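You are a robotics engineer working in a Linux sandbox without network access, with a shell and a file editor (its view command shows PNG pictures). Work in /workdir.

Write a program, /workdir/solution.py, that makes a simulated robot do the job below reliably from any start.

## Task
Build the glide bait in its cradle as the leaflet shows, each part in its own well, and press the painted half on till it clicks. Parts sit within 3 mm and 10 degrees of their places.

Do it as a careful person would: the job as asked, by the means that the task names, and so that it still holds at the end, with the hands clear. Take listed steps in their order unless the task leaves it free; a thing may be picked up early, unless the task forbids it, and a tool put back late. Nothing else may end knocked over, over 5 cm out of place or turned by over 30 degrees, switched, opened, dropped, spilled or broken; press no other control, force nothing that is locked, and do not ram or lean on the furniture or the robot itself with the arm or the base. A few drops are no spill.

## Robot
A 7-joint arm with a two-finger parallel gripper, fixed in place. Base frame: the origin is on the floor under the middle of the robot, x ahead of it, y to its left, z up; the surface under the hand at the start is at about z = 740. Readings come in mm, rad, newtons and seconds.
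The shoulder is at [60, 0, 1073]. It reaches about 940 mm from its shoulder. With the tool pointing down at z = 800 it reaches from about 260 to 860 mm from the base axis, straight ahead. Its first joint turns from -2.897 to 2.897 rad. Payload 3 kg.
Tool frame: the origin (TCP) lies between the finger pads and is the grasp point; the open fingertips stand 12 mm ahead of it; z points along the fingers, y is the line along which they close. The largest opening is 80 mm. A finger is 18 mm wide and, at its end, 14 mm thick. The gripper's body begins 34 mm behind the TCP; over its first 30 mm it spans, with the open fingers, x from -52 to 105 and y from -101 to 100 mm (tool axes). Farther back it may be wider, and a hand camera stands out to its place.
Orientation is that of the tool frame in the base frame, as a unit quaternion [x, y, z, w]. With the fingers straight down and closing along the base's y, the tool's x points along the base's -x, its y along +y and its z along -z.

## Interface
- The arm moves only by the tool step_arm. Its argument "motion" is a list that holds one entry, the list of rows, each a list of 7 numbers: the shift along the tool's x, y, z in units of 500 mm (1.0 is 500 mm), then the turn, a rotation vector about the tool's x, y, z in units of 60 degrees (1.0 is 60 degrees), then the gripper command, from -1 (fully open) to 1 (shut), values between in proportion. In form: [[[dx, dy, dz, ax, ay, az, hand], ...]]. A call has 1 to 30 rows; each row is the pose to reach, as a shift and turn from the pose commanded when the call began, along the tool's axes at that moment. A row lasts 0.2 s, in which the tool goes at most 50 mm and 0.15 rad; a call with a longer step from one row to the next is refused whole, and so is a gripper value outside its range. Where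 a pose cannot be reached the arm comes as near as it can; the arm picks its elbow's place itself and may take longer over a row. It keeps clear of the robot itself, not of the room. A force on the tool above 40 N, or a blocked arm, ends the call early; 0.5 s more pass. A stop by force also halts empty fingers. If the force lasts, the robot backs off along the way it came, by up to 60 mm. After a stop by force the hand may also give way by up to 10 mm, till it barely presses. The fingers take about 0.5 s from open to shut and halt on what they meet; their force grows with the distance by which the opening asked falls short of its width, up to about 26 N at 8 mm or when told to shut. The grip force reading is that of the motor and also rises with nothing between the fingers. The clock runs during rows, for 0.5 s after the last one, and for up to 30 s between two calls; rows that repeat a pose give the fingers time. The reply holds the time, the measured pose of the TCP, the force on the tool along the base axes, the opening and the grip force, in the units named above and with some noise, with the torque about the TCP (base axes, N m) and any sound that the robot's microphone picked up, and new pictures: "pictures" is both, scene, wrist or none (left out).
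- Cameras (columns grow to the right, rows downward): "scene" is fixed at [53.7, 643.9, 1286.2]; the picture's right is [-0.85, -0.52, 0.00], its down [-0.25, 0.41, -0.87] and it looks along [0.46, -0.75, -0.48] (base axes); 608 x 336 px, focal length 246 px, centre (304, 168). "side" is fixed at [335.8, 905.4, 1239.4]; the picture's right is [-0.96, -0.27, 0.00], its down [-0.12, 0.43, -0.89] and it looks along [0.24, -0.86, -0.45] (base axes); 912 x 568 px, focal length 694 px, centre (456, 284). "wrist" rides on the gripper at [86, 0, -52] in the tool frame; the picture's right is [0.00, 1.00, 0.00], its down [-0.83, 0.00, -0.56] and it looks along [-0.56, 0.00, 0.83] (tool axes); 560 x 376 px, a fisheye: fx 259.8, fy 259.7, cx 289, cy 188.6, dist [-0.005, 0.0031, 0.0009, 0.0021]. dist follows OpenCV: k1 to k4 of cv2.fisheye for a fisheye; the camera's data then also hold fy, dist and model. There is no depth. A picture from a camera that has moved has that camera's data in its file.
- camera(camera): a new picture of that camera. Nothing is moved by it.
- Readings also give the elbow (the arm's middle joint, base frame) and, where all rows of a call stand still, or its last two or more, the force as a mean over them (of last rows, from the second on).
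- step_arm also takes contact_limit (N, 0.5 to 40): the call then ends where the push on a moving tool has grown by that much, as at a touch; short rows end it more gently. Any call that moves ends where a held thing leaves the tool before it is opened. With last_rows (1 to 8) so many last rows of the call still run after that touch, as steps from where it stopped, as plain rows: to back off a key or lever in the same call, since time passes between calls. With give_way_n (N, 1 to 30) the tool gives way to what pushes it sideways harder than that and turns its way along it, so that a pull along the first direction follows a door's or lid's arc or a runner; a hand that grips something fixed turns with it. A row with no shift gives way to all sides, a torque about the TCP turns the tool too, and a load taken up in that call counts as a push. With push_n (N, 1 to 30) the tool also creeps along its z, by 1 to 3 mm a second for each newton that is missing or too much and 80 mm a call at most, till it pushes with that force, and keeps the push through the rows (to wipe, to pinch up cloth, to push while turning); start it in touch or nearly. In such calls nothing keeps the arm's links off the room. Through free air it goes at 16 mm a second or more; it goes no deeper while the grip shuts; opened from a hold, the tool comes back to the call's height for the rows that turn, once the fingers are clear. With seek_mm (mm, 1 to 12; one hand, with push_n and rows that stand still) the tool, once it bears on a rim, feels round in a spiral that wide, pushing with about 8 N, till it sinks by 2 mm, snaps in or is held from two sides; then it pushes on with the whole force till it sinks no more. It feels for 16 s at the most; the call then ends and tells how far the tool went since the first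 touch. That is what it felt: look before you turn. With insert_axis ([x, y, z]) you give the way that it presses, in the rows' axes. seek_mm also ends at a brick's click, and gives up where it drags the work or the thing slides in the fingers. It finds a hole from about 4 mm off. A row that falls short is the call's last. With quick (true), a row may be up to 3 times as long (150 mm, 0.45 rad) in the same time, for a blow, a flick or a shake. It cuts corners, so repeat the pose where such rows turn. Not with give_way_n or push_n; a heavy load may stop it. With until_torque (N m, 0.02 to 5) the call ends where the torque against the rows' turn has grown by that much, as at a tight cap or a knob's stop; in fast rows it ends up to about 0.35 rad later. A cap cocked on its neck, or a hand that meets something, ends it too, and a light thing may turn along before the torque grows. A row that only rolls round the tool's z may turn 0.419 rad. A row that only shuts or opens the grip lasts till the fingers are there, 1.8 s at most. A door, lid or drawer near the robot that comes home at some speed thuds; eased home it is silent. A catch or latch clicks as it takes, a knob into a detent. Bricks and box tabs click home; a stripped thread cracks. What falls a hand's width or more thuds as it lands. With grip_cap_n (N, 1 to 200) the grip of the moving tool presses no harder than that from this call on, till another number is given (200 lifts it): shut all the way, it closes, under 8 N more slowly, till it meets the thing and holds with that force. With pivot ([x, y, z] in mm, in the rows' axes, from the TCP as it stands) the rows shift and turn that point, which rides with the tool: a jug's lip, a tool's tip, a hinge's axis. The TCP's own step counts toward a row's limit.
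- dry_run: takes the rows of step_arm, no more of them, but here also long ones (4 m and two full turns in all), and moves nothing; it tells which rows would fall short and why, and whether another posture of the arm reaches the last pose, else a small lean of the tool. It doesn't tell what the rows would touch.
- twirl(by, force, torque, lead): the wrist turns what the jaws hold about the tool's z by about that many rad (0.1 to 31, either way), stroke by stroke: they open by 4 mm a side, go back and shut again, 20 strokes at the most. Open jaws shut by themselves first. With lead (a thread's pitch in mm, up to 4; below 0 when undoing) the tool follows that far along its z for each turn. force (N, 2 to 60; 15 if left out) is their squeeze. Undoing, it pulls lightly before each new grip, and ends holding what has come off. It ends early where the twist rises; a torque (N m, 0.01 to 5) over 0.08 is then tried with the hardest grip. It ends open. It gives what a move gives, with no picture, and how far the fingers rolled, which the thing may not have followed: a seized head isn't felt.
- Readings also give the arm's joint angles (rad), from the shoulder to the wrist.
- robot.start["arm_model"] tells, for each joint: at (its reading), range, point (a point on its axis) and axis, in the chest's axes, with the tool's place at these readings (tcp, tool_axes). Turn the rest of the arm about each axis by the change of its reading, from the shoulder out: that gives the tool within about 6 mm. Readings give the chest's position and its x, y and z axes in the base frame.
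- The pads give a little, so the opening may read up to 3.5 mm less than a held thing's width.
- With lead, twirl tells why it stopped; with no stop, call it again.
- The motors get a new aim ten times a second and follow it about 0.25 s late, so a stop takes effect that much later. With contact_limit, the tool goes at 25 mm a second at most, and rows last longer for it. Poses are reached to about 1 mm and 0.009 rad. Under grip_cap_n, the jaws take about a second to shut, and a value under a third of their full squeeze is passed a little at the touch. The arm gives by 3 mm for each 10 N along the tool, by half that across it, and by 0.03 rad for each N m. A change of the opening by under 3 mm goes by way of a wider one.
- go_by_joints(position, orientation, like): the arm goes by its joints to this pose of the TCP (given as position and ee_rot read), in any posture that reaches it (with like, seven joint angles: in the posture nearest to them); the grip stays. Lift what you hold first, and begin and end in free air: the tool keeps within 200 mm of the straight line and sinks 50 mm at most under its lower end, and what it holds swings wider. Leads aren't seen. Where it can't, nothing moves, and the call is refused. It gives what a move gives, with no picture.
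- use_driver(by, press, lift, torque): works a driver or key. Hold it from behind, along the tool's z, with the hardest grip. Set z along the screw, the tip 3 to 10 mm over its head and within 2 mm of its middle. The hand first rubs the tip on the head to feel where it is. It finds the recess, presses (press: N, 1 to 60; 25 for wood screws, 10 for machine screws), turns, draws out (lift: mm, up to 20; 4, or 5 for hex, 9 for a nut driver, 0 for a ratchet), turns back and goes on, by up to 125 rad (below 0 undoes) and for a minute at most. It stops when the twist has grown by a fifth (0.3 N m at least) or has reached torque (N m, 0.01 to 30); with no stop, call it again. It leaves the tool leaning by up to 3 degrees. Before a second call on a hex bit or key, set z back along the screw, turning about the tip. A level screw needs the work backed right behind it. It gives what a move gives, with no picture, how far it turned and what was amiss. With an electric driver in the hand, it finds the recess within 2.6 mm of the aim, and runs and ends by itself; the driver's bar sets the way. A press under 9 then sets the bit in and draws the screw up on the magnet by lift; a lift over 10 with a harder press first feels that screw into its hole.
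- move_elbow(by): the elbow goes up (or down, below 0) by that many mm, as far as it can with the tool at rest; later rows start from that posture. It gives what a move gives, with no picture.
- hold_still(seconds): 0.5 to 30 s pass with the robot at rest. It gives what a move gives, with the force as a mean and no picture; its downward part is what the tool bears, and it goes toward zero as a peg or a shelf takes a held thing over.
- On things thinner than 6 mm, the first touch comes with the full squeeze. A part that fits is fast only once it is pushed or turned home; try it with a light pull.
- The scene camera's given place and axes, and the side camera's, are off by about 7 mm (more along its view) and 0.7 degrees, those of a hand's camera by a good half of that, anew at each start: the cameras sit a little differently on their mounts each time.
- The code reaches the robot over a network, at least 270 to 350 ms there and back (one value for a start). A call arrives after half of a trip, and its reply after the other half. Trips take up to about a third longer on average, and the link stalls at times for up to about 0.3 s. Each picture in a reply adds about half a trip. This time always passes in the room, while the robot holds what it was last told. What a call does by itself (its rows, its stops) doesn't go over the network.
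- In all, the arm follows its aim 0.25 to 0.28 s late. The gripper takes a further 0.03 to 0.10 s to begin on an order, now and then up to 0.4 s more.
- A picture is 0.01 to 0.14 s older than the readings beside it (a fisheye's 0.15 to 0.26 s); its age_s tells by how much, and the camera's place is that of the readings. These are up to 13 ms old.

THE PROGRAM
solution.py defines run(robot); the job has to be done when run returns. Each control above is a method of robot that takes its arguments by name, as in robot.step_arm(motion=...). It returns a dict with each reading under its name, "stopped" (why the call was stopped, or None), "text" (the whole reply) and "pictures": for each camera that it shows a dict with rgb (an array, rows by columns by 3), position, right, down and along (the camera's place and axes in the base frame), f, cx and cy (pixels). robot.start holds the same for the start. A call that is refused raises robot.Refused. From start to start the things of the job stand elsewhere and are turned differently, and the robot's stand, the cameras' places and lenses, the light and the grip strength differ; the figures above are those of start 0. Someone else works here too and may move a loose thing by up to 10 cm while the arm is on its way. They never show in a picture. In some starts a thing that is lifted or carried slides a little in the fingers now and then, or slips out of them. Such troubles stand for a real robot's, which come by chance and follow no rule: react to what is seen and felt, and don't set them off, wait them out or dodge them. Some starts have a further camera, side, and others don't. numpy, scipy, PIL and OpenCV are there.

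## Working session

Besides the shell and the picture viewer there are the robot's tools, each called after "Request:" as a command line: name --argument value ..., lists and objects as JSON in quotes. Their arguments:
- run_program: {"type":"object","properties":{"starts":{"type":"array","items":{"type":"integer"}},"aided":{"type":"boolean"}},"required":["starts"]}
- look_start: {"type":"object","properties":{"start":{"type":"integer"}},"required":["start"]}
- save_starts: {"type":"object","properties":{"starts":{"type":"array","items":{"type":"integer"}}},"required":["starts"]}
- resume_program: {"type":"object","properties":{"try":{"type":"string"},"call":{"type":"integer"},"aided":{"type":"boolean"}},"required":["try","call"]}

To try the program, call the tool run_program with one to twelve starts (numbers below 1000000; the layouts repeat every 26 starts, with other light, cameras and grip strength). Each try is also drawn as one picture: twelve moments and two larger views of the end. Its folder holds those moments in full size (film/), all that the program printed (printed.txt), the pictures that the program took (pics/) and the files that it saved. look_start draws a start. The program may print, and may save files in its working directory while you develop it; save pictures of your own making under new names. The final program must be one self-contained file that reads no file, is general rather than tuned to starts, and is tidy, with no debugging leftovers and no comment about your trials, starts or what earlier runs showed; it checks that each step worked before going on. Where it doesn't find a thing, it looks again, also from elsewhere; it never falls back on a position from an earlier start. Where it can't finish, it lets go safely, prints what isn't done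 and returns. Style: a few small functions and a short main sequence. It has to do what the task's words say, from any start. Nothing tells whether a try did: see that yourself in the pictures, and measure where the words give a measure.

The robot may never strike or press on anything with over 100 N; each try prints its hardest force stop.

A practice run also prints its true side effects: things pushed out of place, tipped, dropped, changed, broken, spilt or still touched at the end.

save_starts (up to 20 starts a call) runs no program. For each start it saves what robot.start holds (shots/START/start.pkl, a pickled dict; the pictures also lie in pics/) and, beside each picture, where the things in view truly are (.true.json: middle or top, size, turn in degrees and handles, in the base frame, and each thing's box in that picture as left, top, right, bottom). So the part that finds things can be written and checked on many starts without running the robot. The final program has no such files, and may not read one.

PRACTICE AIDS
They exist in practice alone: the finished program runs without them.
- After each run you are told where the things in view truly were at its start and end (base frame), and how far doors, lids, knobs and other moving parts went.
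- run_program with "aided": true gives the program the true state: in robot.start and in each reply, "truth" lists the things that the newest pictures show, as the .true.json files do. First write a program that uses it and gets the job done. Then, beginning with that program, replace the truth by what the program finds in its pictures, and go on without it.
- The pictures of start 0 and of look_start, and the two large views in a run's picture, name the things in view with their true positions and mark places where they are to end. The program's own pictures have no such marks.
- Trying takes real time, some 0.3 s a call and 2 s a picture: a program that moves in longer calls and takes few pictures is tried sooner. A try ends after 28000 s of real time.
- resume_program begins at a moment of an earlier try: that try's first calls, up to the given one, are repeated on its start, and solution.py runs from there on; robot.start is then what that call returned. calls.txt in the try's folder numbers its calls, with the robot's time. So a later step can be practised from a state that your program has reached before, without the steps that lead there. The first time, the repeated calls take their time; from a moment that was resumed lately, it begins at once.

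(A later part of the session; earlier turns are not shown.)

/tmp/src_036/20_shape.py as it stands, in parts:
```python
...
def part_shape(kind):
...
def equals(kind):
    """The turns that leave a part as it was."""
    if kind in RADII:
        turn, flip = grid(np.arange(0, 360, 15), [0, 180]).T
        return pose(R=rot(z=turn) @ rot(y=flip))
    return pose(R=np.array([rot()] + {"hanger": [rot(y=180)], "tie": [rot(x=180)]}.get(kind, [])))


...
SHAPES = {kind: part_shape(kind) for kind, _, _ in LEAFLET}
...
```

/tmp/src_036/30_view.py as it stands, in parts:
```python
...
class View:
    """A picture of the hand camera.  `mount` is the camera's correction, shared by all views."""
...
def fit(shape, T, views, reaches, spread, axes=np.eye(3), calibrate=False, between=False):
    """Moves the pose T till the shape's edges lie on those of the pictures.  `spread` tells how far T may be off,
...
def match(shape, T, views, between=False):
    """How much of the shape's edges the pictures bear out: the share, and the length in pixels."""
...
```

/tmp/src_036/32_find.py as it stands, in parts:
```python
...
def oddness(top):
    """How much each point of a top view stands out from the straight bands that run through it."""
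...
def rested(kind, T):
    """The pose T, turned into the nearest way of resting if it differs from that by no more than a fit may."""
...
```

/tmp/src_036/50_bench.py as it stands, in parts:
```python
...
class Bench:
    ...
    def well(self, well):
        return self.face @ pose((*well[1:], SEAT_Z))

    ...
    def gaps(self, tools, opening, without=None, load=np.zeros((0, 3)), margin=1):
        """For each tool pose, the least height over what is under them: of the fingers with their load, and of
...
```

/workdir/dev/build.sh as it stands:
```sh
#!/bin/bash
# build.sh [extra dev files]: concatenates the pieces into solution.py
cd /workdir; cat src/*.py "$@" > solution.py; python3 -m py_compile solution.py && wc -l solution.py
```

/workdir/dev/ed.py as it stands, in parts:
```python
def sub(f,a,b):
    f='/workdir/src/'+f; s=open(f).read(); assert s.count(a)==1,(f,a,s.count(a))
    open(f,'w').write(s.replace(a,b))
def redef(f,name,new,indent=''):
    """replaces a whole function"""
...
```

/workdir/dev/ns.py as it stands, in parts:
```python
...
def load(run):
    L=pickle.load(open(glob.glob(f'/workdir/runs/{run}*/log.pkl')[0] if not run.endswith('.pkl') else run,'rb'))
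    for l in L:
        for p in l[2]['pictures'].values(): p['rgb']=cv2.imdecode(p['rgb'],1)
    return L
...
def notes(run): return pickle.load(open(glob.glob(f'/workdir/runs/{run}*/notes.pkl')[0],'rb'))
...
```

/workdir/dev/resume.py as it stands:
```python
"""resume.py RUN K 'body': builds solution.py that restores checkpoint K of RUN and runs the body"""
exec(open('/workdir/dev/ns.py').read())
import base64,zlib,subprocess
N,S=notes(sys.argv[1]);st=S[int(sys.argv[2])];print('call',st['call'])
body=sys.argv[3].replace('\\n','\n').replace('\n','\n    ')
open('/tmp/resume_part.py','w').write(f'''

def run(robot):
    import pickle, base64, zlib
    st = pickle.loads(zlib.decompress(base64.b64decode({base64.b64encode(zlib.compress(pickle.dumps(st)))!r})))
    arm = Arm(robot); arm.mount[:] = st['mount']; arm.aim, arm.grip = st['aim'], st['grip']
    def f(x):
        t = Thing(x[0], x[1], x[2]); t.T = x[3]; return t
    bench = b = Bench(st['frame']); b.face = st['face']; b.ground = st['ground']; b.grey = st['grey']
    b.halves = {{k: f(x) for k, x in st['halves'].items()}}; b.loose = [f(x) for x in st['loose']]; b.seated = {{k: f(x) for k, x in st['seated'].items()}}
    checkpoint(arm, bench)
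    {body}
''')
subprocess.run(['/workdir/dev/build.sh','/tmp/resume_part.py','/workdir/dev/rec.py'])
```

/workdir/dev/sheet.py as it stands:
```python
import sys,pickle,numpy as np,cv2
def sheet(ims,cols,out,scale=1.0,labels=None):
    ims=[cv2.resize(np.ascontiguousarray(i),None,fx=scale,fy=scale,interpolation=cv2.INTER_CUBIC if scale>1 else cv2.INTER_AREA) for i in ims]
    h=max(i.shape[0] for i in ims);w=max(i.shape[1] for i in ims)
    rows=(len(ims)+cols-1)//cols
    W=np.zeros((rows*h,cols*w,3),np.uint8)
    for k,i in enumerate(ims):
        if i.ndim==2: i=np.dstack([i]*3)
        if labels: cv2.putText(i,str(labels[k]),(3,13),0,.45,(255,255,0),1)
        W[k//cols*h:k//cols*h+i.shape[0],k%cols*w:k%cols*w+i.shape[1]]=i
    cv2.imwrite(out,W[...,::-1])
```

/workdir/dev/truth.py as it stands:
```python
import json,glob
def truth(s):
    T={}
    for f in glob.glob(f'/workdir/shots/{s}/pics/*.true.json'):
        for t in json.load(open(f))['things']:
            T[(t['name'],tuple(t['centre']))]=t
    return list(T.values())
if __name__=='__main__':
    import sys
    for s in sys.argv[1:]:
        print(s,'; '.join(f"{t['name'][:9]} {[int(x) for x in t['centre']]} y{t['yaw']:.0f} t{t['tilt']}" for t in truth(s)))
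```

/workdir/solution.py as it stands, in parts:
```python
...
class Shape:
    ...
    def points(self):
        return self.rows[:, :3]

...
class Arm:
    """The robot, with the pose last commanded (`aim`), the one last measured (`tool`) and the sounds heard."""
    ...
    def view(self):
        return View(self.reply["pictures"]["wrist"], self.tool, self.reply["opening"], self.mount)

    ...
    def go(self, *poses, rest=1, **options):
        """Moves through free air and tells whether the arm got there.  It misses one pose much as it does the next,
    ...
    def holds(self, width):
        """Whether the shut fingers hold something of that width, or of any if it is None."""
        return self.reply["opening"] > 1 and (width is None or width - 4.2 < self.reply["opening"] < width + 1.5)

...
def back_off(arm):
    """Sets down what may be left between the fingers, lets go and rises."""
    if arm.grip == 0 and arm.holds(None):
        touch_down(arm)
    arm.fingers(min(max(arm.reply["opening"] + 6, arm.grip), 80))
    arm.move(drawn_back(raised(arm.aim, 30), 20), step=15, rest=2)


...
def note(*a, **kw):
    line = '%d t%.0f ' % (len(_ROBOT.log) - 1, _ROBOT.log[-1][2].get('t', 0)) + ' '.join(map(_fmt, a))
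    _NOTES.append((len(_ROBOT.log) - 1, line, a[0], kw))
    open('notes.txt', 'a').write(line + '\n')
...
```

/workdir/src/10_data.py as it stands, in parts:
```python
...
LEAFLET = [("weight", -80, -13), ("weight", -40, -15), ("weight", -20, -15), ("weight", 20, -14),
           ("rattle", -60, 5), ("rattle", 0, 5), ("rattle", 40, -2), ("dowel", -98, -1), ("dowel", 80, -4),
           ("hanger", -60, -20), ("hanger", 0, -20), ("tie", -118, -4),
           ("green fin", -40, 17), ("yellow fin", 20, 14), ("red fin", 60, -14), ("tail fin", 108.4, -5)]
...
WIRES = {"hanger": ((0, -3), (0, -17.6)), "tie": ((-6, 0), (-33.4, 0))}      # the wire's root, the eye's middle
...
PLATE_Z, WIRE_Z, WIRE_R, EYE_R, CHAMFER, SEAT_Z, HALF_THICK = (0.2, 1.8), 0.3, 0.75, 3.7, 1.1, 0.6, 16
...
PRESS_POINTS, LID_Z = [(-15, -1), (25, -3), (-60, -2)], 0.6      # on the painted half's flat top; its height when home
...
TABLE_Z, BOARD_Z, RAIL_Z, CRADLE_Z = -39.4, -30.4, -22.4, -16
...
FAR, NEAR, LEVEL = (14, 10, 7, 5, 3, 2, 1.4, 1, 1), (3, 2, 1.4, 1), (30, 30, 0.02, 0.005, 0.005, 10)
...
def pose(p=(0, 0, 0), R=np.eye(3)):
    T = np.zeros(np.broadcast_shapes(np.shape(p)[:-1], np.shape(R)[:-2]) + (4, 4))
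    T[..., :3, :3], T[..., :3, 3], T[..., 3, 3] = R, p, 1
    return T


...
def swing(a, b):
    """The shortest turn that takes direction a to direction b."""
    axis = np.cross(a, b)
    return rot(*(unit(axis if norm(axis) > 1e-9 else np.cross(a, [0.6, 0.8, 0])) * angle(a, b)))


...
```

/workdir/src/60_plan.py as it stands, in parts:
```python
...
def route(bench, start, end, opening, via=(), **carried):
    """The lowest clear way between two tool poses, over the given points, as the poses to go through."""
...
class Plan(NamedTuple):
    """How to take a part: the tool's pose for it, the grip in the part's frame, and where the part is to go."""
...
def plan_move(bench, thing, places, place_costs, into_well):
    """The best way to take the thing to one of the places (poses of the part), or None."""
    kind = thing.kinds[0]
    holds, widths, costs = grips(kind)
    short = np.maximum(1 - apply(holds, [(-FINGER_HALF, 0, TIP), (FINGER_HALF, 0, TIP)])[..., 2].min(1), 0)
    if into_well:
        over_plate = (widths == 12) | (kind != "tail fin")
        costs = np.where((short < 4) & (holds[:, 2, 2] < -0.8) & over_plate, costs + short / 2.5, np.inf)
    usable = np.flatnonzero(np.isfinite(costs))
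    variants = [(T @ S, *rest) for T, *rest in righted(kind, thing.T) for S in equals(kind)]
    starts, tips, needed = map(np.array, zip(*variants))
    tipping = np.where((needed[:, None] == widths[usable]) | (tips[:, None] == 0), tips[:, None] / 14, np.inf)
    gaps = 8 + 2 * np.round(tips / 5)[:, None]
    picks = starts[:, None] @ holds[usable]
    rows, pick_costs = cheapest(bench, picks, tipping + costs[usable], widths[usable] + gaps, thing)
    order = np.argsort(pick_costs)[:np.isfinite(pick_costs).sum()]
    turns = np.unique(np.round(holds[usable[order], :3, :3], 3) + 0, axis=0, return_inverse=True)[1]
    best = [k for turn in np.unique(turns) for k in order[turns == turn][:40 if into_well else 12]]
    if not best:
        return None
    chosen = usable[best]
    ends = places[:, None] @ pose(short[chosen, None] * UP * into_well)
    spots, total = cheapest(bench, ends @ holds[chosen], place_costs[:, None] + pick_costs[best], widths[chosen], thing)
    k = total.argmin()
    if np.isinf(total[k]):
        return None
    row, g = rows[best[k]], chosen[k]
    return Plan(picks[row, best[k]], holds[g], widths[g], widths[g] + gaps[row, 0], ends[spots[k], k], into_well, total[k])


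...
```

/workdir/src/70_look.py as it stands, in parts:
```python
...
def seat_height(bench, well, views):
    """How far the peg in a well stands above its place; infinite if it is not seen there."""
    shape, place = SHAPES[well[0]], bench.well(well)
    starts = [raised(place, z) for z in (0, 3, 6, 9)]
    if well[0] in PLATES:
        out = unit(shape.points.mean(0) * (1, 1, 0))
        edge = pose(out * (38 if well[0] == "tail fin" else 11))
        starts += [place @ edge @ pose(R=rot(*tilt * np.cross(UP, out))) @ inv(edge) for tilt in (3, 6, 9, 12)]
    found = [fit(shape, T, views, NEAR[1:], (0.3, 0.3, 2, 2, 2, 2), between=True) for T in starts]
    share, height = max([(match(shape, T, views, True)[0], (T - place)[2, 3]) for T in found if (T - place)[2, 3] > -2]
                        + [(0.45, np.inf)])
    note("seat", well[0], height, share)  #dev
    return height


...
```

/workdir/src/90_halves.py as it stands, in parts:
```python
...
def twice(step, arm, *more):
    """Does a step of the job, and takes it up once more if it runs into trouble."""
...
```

```bash
cd /workdir; cat > /tmp/flip.py <<'E'
exec(open('/workdir/dev/ns.py').read())
from copy import copy
WIRE_Z=0.
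def split(kind):
    s=part_shape(kind); a,b=copy(s),copy(s); w=s.rows[:,12]!=0; a.rows=s.rows[~w]; b.rows=s.rows[w]; return s,a,b
SP={k:split(k) for k in WIRES}
for f in sorted(glob.glob('/workdir/runs/03[026]_start*/notes.pkl'))[int(sys.argv[1])::2]:
    run=f.split('/')[-2]; N,S=notes(run)
    sees=[n for n in N if n[2]=='see' and n[3]['kind'] in WIRES and any(m[0]==n[0] and m[2]=='plan' for m in N)]
    if not sees: continue
    L=pickle.load(open(f'/workdir/runs/{run}/log.pkl','rb'))
    for n in sees:
        k=n[0];kind=n[3]['kind'];T=rested(kind,n[3]['T']);V=[]
        for j in (k-1,k):
            r=L[j][2]
            if not r['pictures']: continue
            p=dict(r['pictures']['wrist']);p['rgb']=cv2.imdecode(p['rgb'],1)
            V.append(View(p,pose(r['position'],Rot.from_quat(r['ee_rot']).as_matrix()),r['opening'],S[0]['mount']))
        up=T[2,:3]; cls='flat' if abs(up[2])>.99 else 'lying' if abs(up[2])<.3 else 'tilted'
        if cls=='tilted': continue
        s,peg,wire=SP[kind]
        T=fit(s,T,V,NEAR[1:],(1,1,1,1,1,1)) if cls=='lying' and kind=='tie' else T@pose(R=swing(np.round(up),up))
        P=fit(peg,T,V,NEAR[1:],(1,1,1,.01,.01,.01)); W=fit(wire,P,V,NEAR[1:],(.1,.1,2,.01,.01,.01))
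        a,b=[match(SHAPES[kind],fit(SHAPES[kind],T@E,V,NEAR[1:],(1,1,1,*(0.01+3*abs(np.round(up))))),V)[0] for E in equals(kind)]
        sg=np.sign(up[2]) if cls=='flat' else 1
        print(cls,kind,run,k,len(V),up.round(2),'dz %.2f'%(sg*(inv(P)@W)[2,3]),'dm %.3f'%(sg*(a-b)),'zaxis',T[:3,2].round(1),flush=True)
E
(timeout 250 python3 /tmp/flip.py 0 > /tmp/f0.txt &  timeout 250 python3 /tmp/flip.py 1 > /tmp/f1.txt; wait); cat /tmp/f0.txt /tmp/f1.txt | grep lying | sort; for k in hanger tie; do cat /tmp/f0.txt /tmp/f1.txt | grep "flat $k" | sed 's/.*dz \(\S*\) dm \(\S*\).*/\1\/\2/' | tr '\n' ' '; echo; done
```

```text
lying hanger 030_start100 221 2 [-0. -1. -0.] dz -0.35 dm -0.027 zaxis [ 1.  0. -0.]
lying hanger 030_start100 233 2 [ 0. -1.  0.] dz 0.30 dm 0.017 zaxis [-1.  0.  0.]
lying hanger 030_start88 212 2 [1. 0. 0.] dz -0.05 dm 0.017 zaxis [1.  0.1 0. ]
lying hanger 030_start89 242 2 [1. 0. 0.] dz 0.16 dm 0.016 zaxis [-0.2  1.   0. ]
lying hanger 036_start123 224 2 [ 0. -1.  0.] dz 0.17 dm 0.034 zaxis [-0.3 -1.   0. ]
lying hanger 036_start123 235 2 [ 0. -1. -0.] dz 0.19 dm 0.033 zaxis [-1.  -0.2 -0. ]
lying tie 030_start80 252 2 [0. 1. 0.] dz 0.13 dm -0.003 zaxis [ 1.   0.2 -0. ]
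lying tie 030_start80 263 2 [ 0.  1. -0.] dz -0.13 dm -0.020 zaxis [-0.3 -0.9  0. ]
lying tie 030_start80 275 2 [-0.  1. -0.] dz 0.26 dm 0.001 zaxis [-0.3 -0.9  0. ]
lying tie 032_start107 336 2 [0. 1. 0.] dz 0.09 dm -0.033 zaxis [-0.4  0.9 -0. ]
lying tie 032_start107 350 2 [-0.  1. -0.] dz -0.09 dm -0.019 zaxis [-0.5  0.8  0. ]
lying tie 032_start107 361 2 [ 0.  1. -0.] dz 0.05 dm 0.042 zaxis [-1. -0.  0.]
lying tie 032_start110 201 2 [ 0.  1. -0.] dz -0.05 dm -0.026 zaxis [-0.7 -0.7  0. ]
lying tie 032_start110 213 2 [-0.  1.  0.] dz -0.01 dm 0.023 zaxis [-0.8 -0.5 -0. ]
lying tie 036_start132 202 2 [0. 1. 0.] dz 0.07 dm -0.014 zaxis [ 1.   0.2 -0. ]
lying tie 036_start132 215 2 [0. 1. 0.] dz 0.07 dm -0.004 zaxis [ 1.   0.2 -0. ]
lying tie 036_start132 227 2 [0. 1. 0.] dz 0.22 dm 0.056 zaxis [-0.3 -1.  -0. ]
0.55/0.003 -0.37/0.038 0.82/0.015 0.10/-0.001 0.37/0.006 0.00/0.012 0.05/-0.025 0.08/0.008 0.49/0.008 0.23/0.016 -0.59/0.012 0.30/-0.004 0.05/0.006 0.57/0.020 0.21/-0.004 0.43/0.003 -0.24/-0.016 0.36/0.005 0.63/-0.009 0.40/0.004 0.69/0.022 -0.36/-0.017 0.59/0.009 -0.03/-0.003 0.27/-0.016 -0.02/-0.003 
0.29/-0.012 0.19/-0.015 -0.00/0.005 -0.23/-0.003 0.56/-0.009 0.43/0.009 0.13/0.012 -0.71/-0.024 0.24/0.040 0.21/0.012 0.12/0.001 0.63/-0.032 -0.16/-0.010 -0.23/-0.018 0.19/-0.029 0.20/-0.010 0.49/0.030 -0.00/-0.022 -0.63/-0.046 0.20/-0.017 0.78/0.003 -0.17/-0.003 -0.13/-0.025 0.23/0.036 -0.07/0.005 0.63/0.014 0.40/0.007 0.23/-0.009 0.31/0.011 -0.25/-0.003 0.70/0.068 -0.46/-0.011 0.48/-0.009 0.10/0.011 0.20/0.032 0.22/0.010 0.47/0.038 0.19/0.003 -0.42/-0.029 
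```

```bash
cd /workdir; python3 dev/resume.py 036_start131 3 'global TIME_LIMIT; TIME_LIMIT = 750
fill(arm, bench, LEAFLET[3])'
```

```text
1896 solution.py
call 96
```

Request:
resume_program --try "036_start131" --call 96

```text
start 131: the program ran to its end; ended at 459 s after 39 calls; force stops 0; side effects: none; picture: runs/037_start131/film.png
truly, at the start (base frame, mm): lower bait half middle [656.0, 254.0, 765.0], turned -90.0 degrees; grey lead weight middle [835.0, -34.0, 749.0], turned -154.0 degrees; grey lead weight middle [567.0, -67.0, 758.0], turned -174.0 degrees; grey lead weight middle [769.0, -164.0, 758.0], turned 18.0 degrees; grey lead weight middle [760.0, -31.0, 758.0], turned 44.0 degrees; brass rattle middle [512.0, -221.0, 749.0], turned 92.0 degrees; brass rattle middle [587.0, -31.0, 758.0], turned -118.0 degrees; brass rattle middle [543.0, -22.0, 758.0], turned -52.0 degrees; blue dowel middle [700.0, -92.0, 758.0], turned 51.0 degrees; blue dowel middle [583.0, -185.0, 749.0], turned -91.0 degrees; short hook hanger middle [661.0, -83.0, 754.0], turned 112.0 degrees; short hook hanger middle [666.0, -233.0, 749.0], turned -79.0 degrees; long line tie middle [506.0, -170.0, 749.0], turned -104.0 degrees; green back fin middle [727.0, 396.0, 758.0], turned -14.0 degrees; yellow back fin middle [528.0, 615.0, 745.0], turned 74.0 degrees; red belly fin middle [648.0, 484.0, 758.0], turned -96.0 degrees
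truly, at the end (base frame, mm): lower bait half middle [558.0, 200.0, 771.0], turned -91.0 degrees; grey lead weight middle [545.0, 180.0, 780.0], turned 134.0 degrees; grey lead weight middle [545.0, 241.0, 780.0], turned -99.0 degrees; grey lead weight middle [544.0, 221.0, 780.0], turned 103.0 degrees; grey lead weight middle [547.0, 281.0, 780.0], turned 144.0 degrees; brass rattle middle [512.0, -221.0, 749.0], turned 92.0 degrees; brass rattle middle [587.0, -31.0, 758.0], turned -118.0 degrees; brass rattle middle [543.0, -22.0, 758.0], turned -52.0 degrees; blue dowel middle [700.0, -92.0, 758.0], turned 51.0 degrees; blue dowel middle [583.0, -185.0, 749.0], turned -91.0 degrees; short hook hanger middle [661.0, -83.0, 754.0], turned 112.0 degrees; short hook hanger middle [666.0, -233.0, 749.0], turned -79.0 degrees; long line tie middle [506.0, -170.0, 749.0], turned -104.0 degrees; green back fin middle [727.0, 396.0, 758.0], turned -14.0 degrees; yellow back fin middle [528.0, 615.0, 745.0], turned 74.0 degrees; red belly fin middle [648.0, 484.0, 758.0], turned -96.0 degrees
weight: the fingers did not get far enough
calls 39 pictures 22 cpu 32 wall 148 sim 459.1
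```

```bash
cd /workdir; python3 dev/brief.py 037_start131 | cut -c1-200
```

```text
== /workdir/runs/037_start131/notes.txt

2 0.50 dowel [291.1 141. -20.6] u[-0.01 0.01 1.] 0.86
4 0.48 hanger [285.7 93.3 -20.8] u[-0. 0.39 0.92] 0.78
6 0.34 hanger [430.5 115.7 -29.8] u[-0.01 -0. 1.] 0.63
8 0.33 weight [232.9 275.8 -29.3] u[0.02 0.02 1.] 0.72
8 t365 give 8 7.94 |park 9.94 None 18 lean 43.37 43.37 hov0.82
11 t384 TROUBLE weight the fingers did not get far enough [231.5 267.6 -10.9]
15 1 weight [232.8 275.7 -29.7] u[-0.01 -0. 1.] 0.72
17 1 weight [232.8 275.8 -29.7] u[0.01 0.01 1.] 0.73
17 t400 give 8 14.75
17 t400 give 16 7.83 |park 11.83 12 20 lean 40 40 hov0.88 w10.50 L5.0
29 2 weight [89.7 -160.3 -30.] u[0. 0. 1.] 0.85 |insert 0.40 12 20 lean 0 0 hov0.84 w10.90 L0.4 S0.1/.71
```

```bash
cd /workdir; cat > dev/final.sh <<'E'
#!/bin/bash
cd /workdir; cat src/*.py | grep -v '#dev$' > solution.py; python3 -m py_compile solution.py && wc -l solution.py
E
chmod +x dev/final.sh; dev/final.sh; grep -n "note(\|tag(\|checkpoint\|#dev\|open(\|pickle\|print(" solution.py; awk 'length>120{print FILENAME": "FNR": "length": "$0}' solution.py; python3 - <<'E'
import ast,re,collections
src=open('/workdir/solution.py').read();t=ast.parse(src)
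words=collections.Counter(re.findall(r'\w+',src))
for n in ast.walk(t):
    if isinstance(n,(ast.FunctionDef,ast.ClassDef)) and words[n.name]<2: print('unused def',n.name)
    if isinstance(n,ast.FunctionDef):
        st={x.id for x in ast.walk(n) if isinstance(x,ast.Name) and isinstance(x.ctx,ast.Store)}|{a.arg for a in n.args.args}
        ld={x.id for x in ast.walk(n) if isinstance(x,ast.Name) and isinstance(x.ctx,ast.Load)}
        if st-ld-{'_','self'}: print('unused var',n.name,st-ld-{'_'})
        if n.end_lineno-n.lineno>26: print('long',n.name,n.end_lineno-n.lineno)
for n in t.body:
    if isinstance(n,ast.Assign):
        for x in ast.walk(n.targets[0]):
            if isinstance(x,ast.Name) and words[x.id]<2: print('unused const',x.id)
    if isinstance(n,(ast.Import,ast.ImportFrom)):
        for a in n.names:
            if words[a.asname or a.name]<2: print('unused import',a.name)
print([m.start() for m in re.finditer(r'\n{4,}',src)], re.findall(r'[^\n]\n\n?(?:def|class|@cache) [^\n]*',src)[:20])
E
```

```text
1796 solution.py
1610:            print(f"{well[0]}: {trouble}")
1683:            print(f"lower half: {trouble}")
1767:            print(f"painted half: {trouble}")
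1782:        print(f"{trouble}; trying once more")
1793:        print("Done: the glide bait is built and has clicked shut.")
1795:        print("Not done:", trouble)
solution.py: 59: 121: LID_LEVELS = [(RAIL_Z, 0.15), (LID_Z, 0.15), (TABLE_Z, 0.05), (BOARD_Z, 0.05), (9 + SEAT_Z, 0.1)]      # and their credit
solution.py: 522: 121:         total[box] += np.dstack([oddness(top), top, np.ones((h, w))]) * (weight[box] * view.sees(points[box]))[..., None]
solution.py: 930: 125:     _, labels, stats, _ = cv2.connectedComponentsWithStats(cv2.morphologyEx(np.uint8(mask), cv2.MORPH_OPEN, np.ones((3, 3))))
solution.py: 1085: 123:     return Plan(picks[row, best[k]], holds[g], widths[g], widths[g] + gaps[row, 0], ends[spots[k], k], into_well, total[k])
solution.py: 1206: 121:         if arm.go(*route(bench, arm.aim, end, arm.reply["opening"], **carried), step=step, rest=rest, pictures=pictures):
long plan_move 27
unused var seat_height {'share'}
unused var sees {'between'}
[] ['y\ndef pose(p=(0, 0, 0), R=np.eye(3)):', 's\nclass Shape:', 's\nclass View:', 's\ndef plane_points(frame, xs, ys, z):', 'm\ndef azimuth(p):', 'g\ndef route(bench, start, end, opening, via=(), **carried):', 'e\ndef grips(kind):', 'g\ndef mind_posture(arm, bench):', 'g\ndef drawn_back(tool, by=25):', 's\ndef sits(arm, bench, well, views):', 's\ndef half_grip(bench, name):']
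```

```bash
cd /workdir; python3 - <<'E'
exec(open('/workdir/dev/ed.py').read())
sub('10_data.py','''LID_LEVELS = [(RAIL_Z, 0.15), (LID_Z, 0.15), (TABLE_Z, 0.05), (BOARD_Z, 0.05), (9 + SEAT_Z, 0.1)]      # and their credit''','''# The heights at which the painted half may lie, and the credit that a fit gets for each.
LID_LEVELS = [(RAIL_Z, 0.15), (LID_Z, 0.15), (TABLE_Z, 0.05), (BOARD_Z, 0.05), (9 + SEAT_Z, 0.1)]''')
sub('32_find.py','''        total[box] += np.dstack([oddness(top), top, np.ones((h, w))]) * (weight[box] * view.sees(points[box]))[..., None]''','''        share = weight[box] * view.sees(points[box])
        total[box] += np.dstack([oddness(top), top, np.ones((h, w))]) * share[..., None]''')
sub('50_bench.py','''    _, labels, stats, _ = cv2.connectedComponentsWithStats(cv2.morphologyEx(np.uint8(mask), cv2.MORPH_OPEN, np.ones((3, 3))))''','''    opened = cv2.morphologyEx(np.uint8(mask), cv2.MORPH_OPEN, np.ones((3, 3)))
    _, labels, stats, _ = cv2.connectedComponentsWithStats(opened)''')
sub('60_plan.py','''    row, g = rows[best[k]], chosen[k]
    return Plan(picks[row, best[k]], holds[g], widths[g], widths[g] + gaps[row, 0], ends[spots[k], k], into_well, total[k])''','''    row, grip, width = rows[best[k]], holds[chosen[k]], widths[chosen[k]]
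    return Plan(picks[row, best[k]], grip, width, width + gaps[row, 0], ends[spots[k], k], into_well, total[k])''')
sub('70_look.py','''        if arm.go(*route(bench, arm.aim, end, arm.reply["opening"], **carried), step=step, rest=rest, pictures=pictures):''','''        way = route(bench, arm.aim, end, arm.reply["opening"], **carried)
        if arm.go(*way, step=step, rest=rest, pictures=pictures):''')
sub('70_look.py','''    share, height = max([(match(shape, T, views, True)[0], (T - place)[2, 3]) for T in found if (T - place)[2, 3] > -2]
                        + [(0.45, np.inf)])
    note("seat", well[0], height, share)  #dev
    return height''','''    rated = [(match(shape, T, views, True)[0], (T - place)[2, 3]) for T in found if (T - place)[2, 3] > -2]
    note("seat", well[0], *max(rated + [(0.45, np.inf)])[::-1])  #dev
    return max(rated + [(0.45, np.inf)])[1]''')
redef('90_halves.py','run','''def left_to_do(bench):
    missing = [well[0] for well in LEAFLET if bench is None or well not in bench.seated]
    return f"Parts not in their wells: {', '.join(missing) or 'none'}.  The painted half is not clicked on."


def run(robot):
    arm, bench = Arm(robot), None
    try:
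        bench = twice(get_bearings, arm)
        for step in (seat_lower_half, find_things, fill_all, close_bait):
            twice(step, arm, bench)
        print("Done: the glide bait is built and has clicked shut.")
    except (Trouble, robot.Refused) as trouble:
        print(f"Not done: {trouble}.  {left_to_do(bench)}")
    back_off(arm)
''')
E
grep -n -B12 -A6 "share = weight\[box\]" src/32_find.py | cut -c1-150; dev/final.sh; tail -22 solution.py; rm -rf /tmp/src_038; cp -r src /tmp/src_038; cp solution.py /tmp/final_038.py
```

```text
52-
53-def mosaic(views, frame):
54-    """The bench from above: its oddness, its logarithmic colour less the table's, where it was seen, and the
55-    table's colour."""
56-    points = plane_points(frame, MAP_X, MAP_Y, BOARD_Z)
57-    total = np.zeros(points.shape[:2] + (5,), np.float32)
58-    for view in views:
59-        rays = view.eye - points
60-        weight = np.clip((unit(rays)[..., 2] - 0.55) / 0.3, 0, 1) * (200 / norm(rays, axis=2)) ** 2
61-        x, y, w, h = cv2.boundingRect((weight > 0).astype(np.uint8))
62-        box = np.s_[y:y + h, x:x + w]
63-        top = np.log(view.sample(cv2.GaussianBlur(view.rgb, (0, 0), 0.6), points[box]).astype(np.float32) + 8)
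64:        share = weight[box] * view.sees(points[box])
65-        total[box] += np.dstack([oddness(top), top, np.ones((h, w))]) * share[..., None]
66-    seen, mean = total[..., 4] > 0.1, total / (total[..., 4:] + 1e-6)
67-    table = np.median(mean[seen & (MAP_Y < BOARD[2] - 10)[:, None]], 0)
68-    return mean[..., 0] * seen, mean[..., 1:4] - table[1:4], seen, table[1:4]
69-
70-
1804 solution.py
        return step(arm, *more)
    except Trouble as trouble:
        print(f"{trouble}; trying once more")
        back_off(arm)
        return step(arm, *more)


def left_to_do(bench):
    missing = [well[0] for well in LEAFLET if bench is None or well not in bench.seated]
    return f"Parts not in their wells: {', '.join(missing) or 'none'}.  The painted half is not clicked on."


def run(robot):
    arm, bench = Arm(robot), None
    try:
        bench = twice(get_bearings, arm)
        for step in (seat_lower_half, find_things, fill_all, close_bait):
            twice(step, arm, bench)
        print("Done: the glide bait is built and has clicked shut.")
    except (Trouble, robot.Refused) as trouble:
        print(f"Not done: {trouble}.  {left_to_do(bench)}")
    back_off(arm)
```

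```bash
cd /workdir; cmp solution.py /tmp/final_038.py && echo "final build in place"; ls -dt runs/* | head -3
```

```text
final build in place
runs/037_start131
runs/036_start131
runs/036_start139
```

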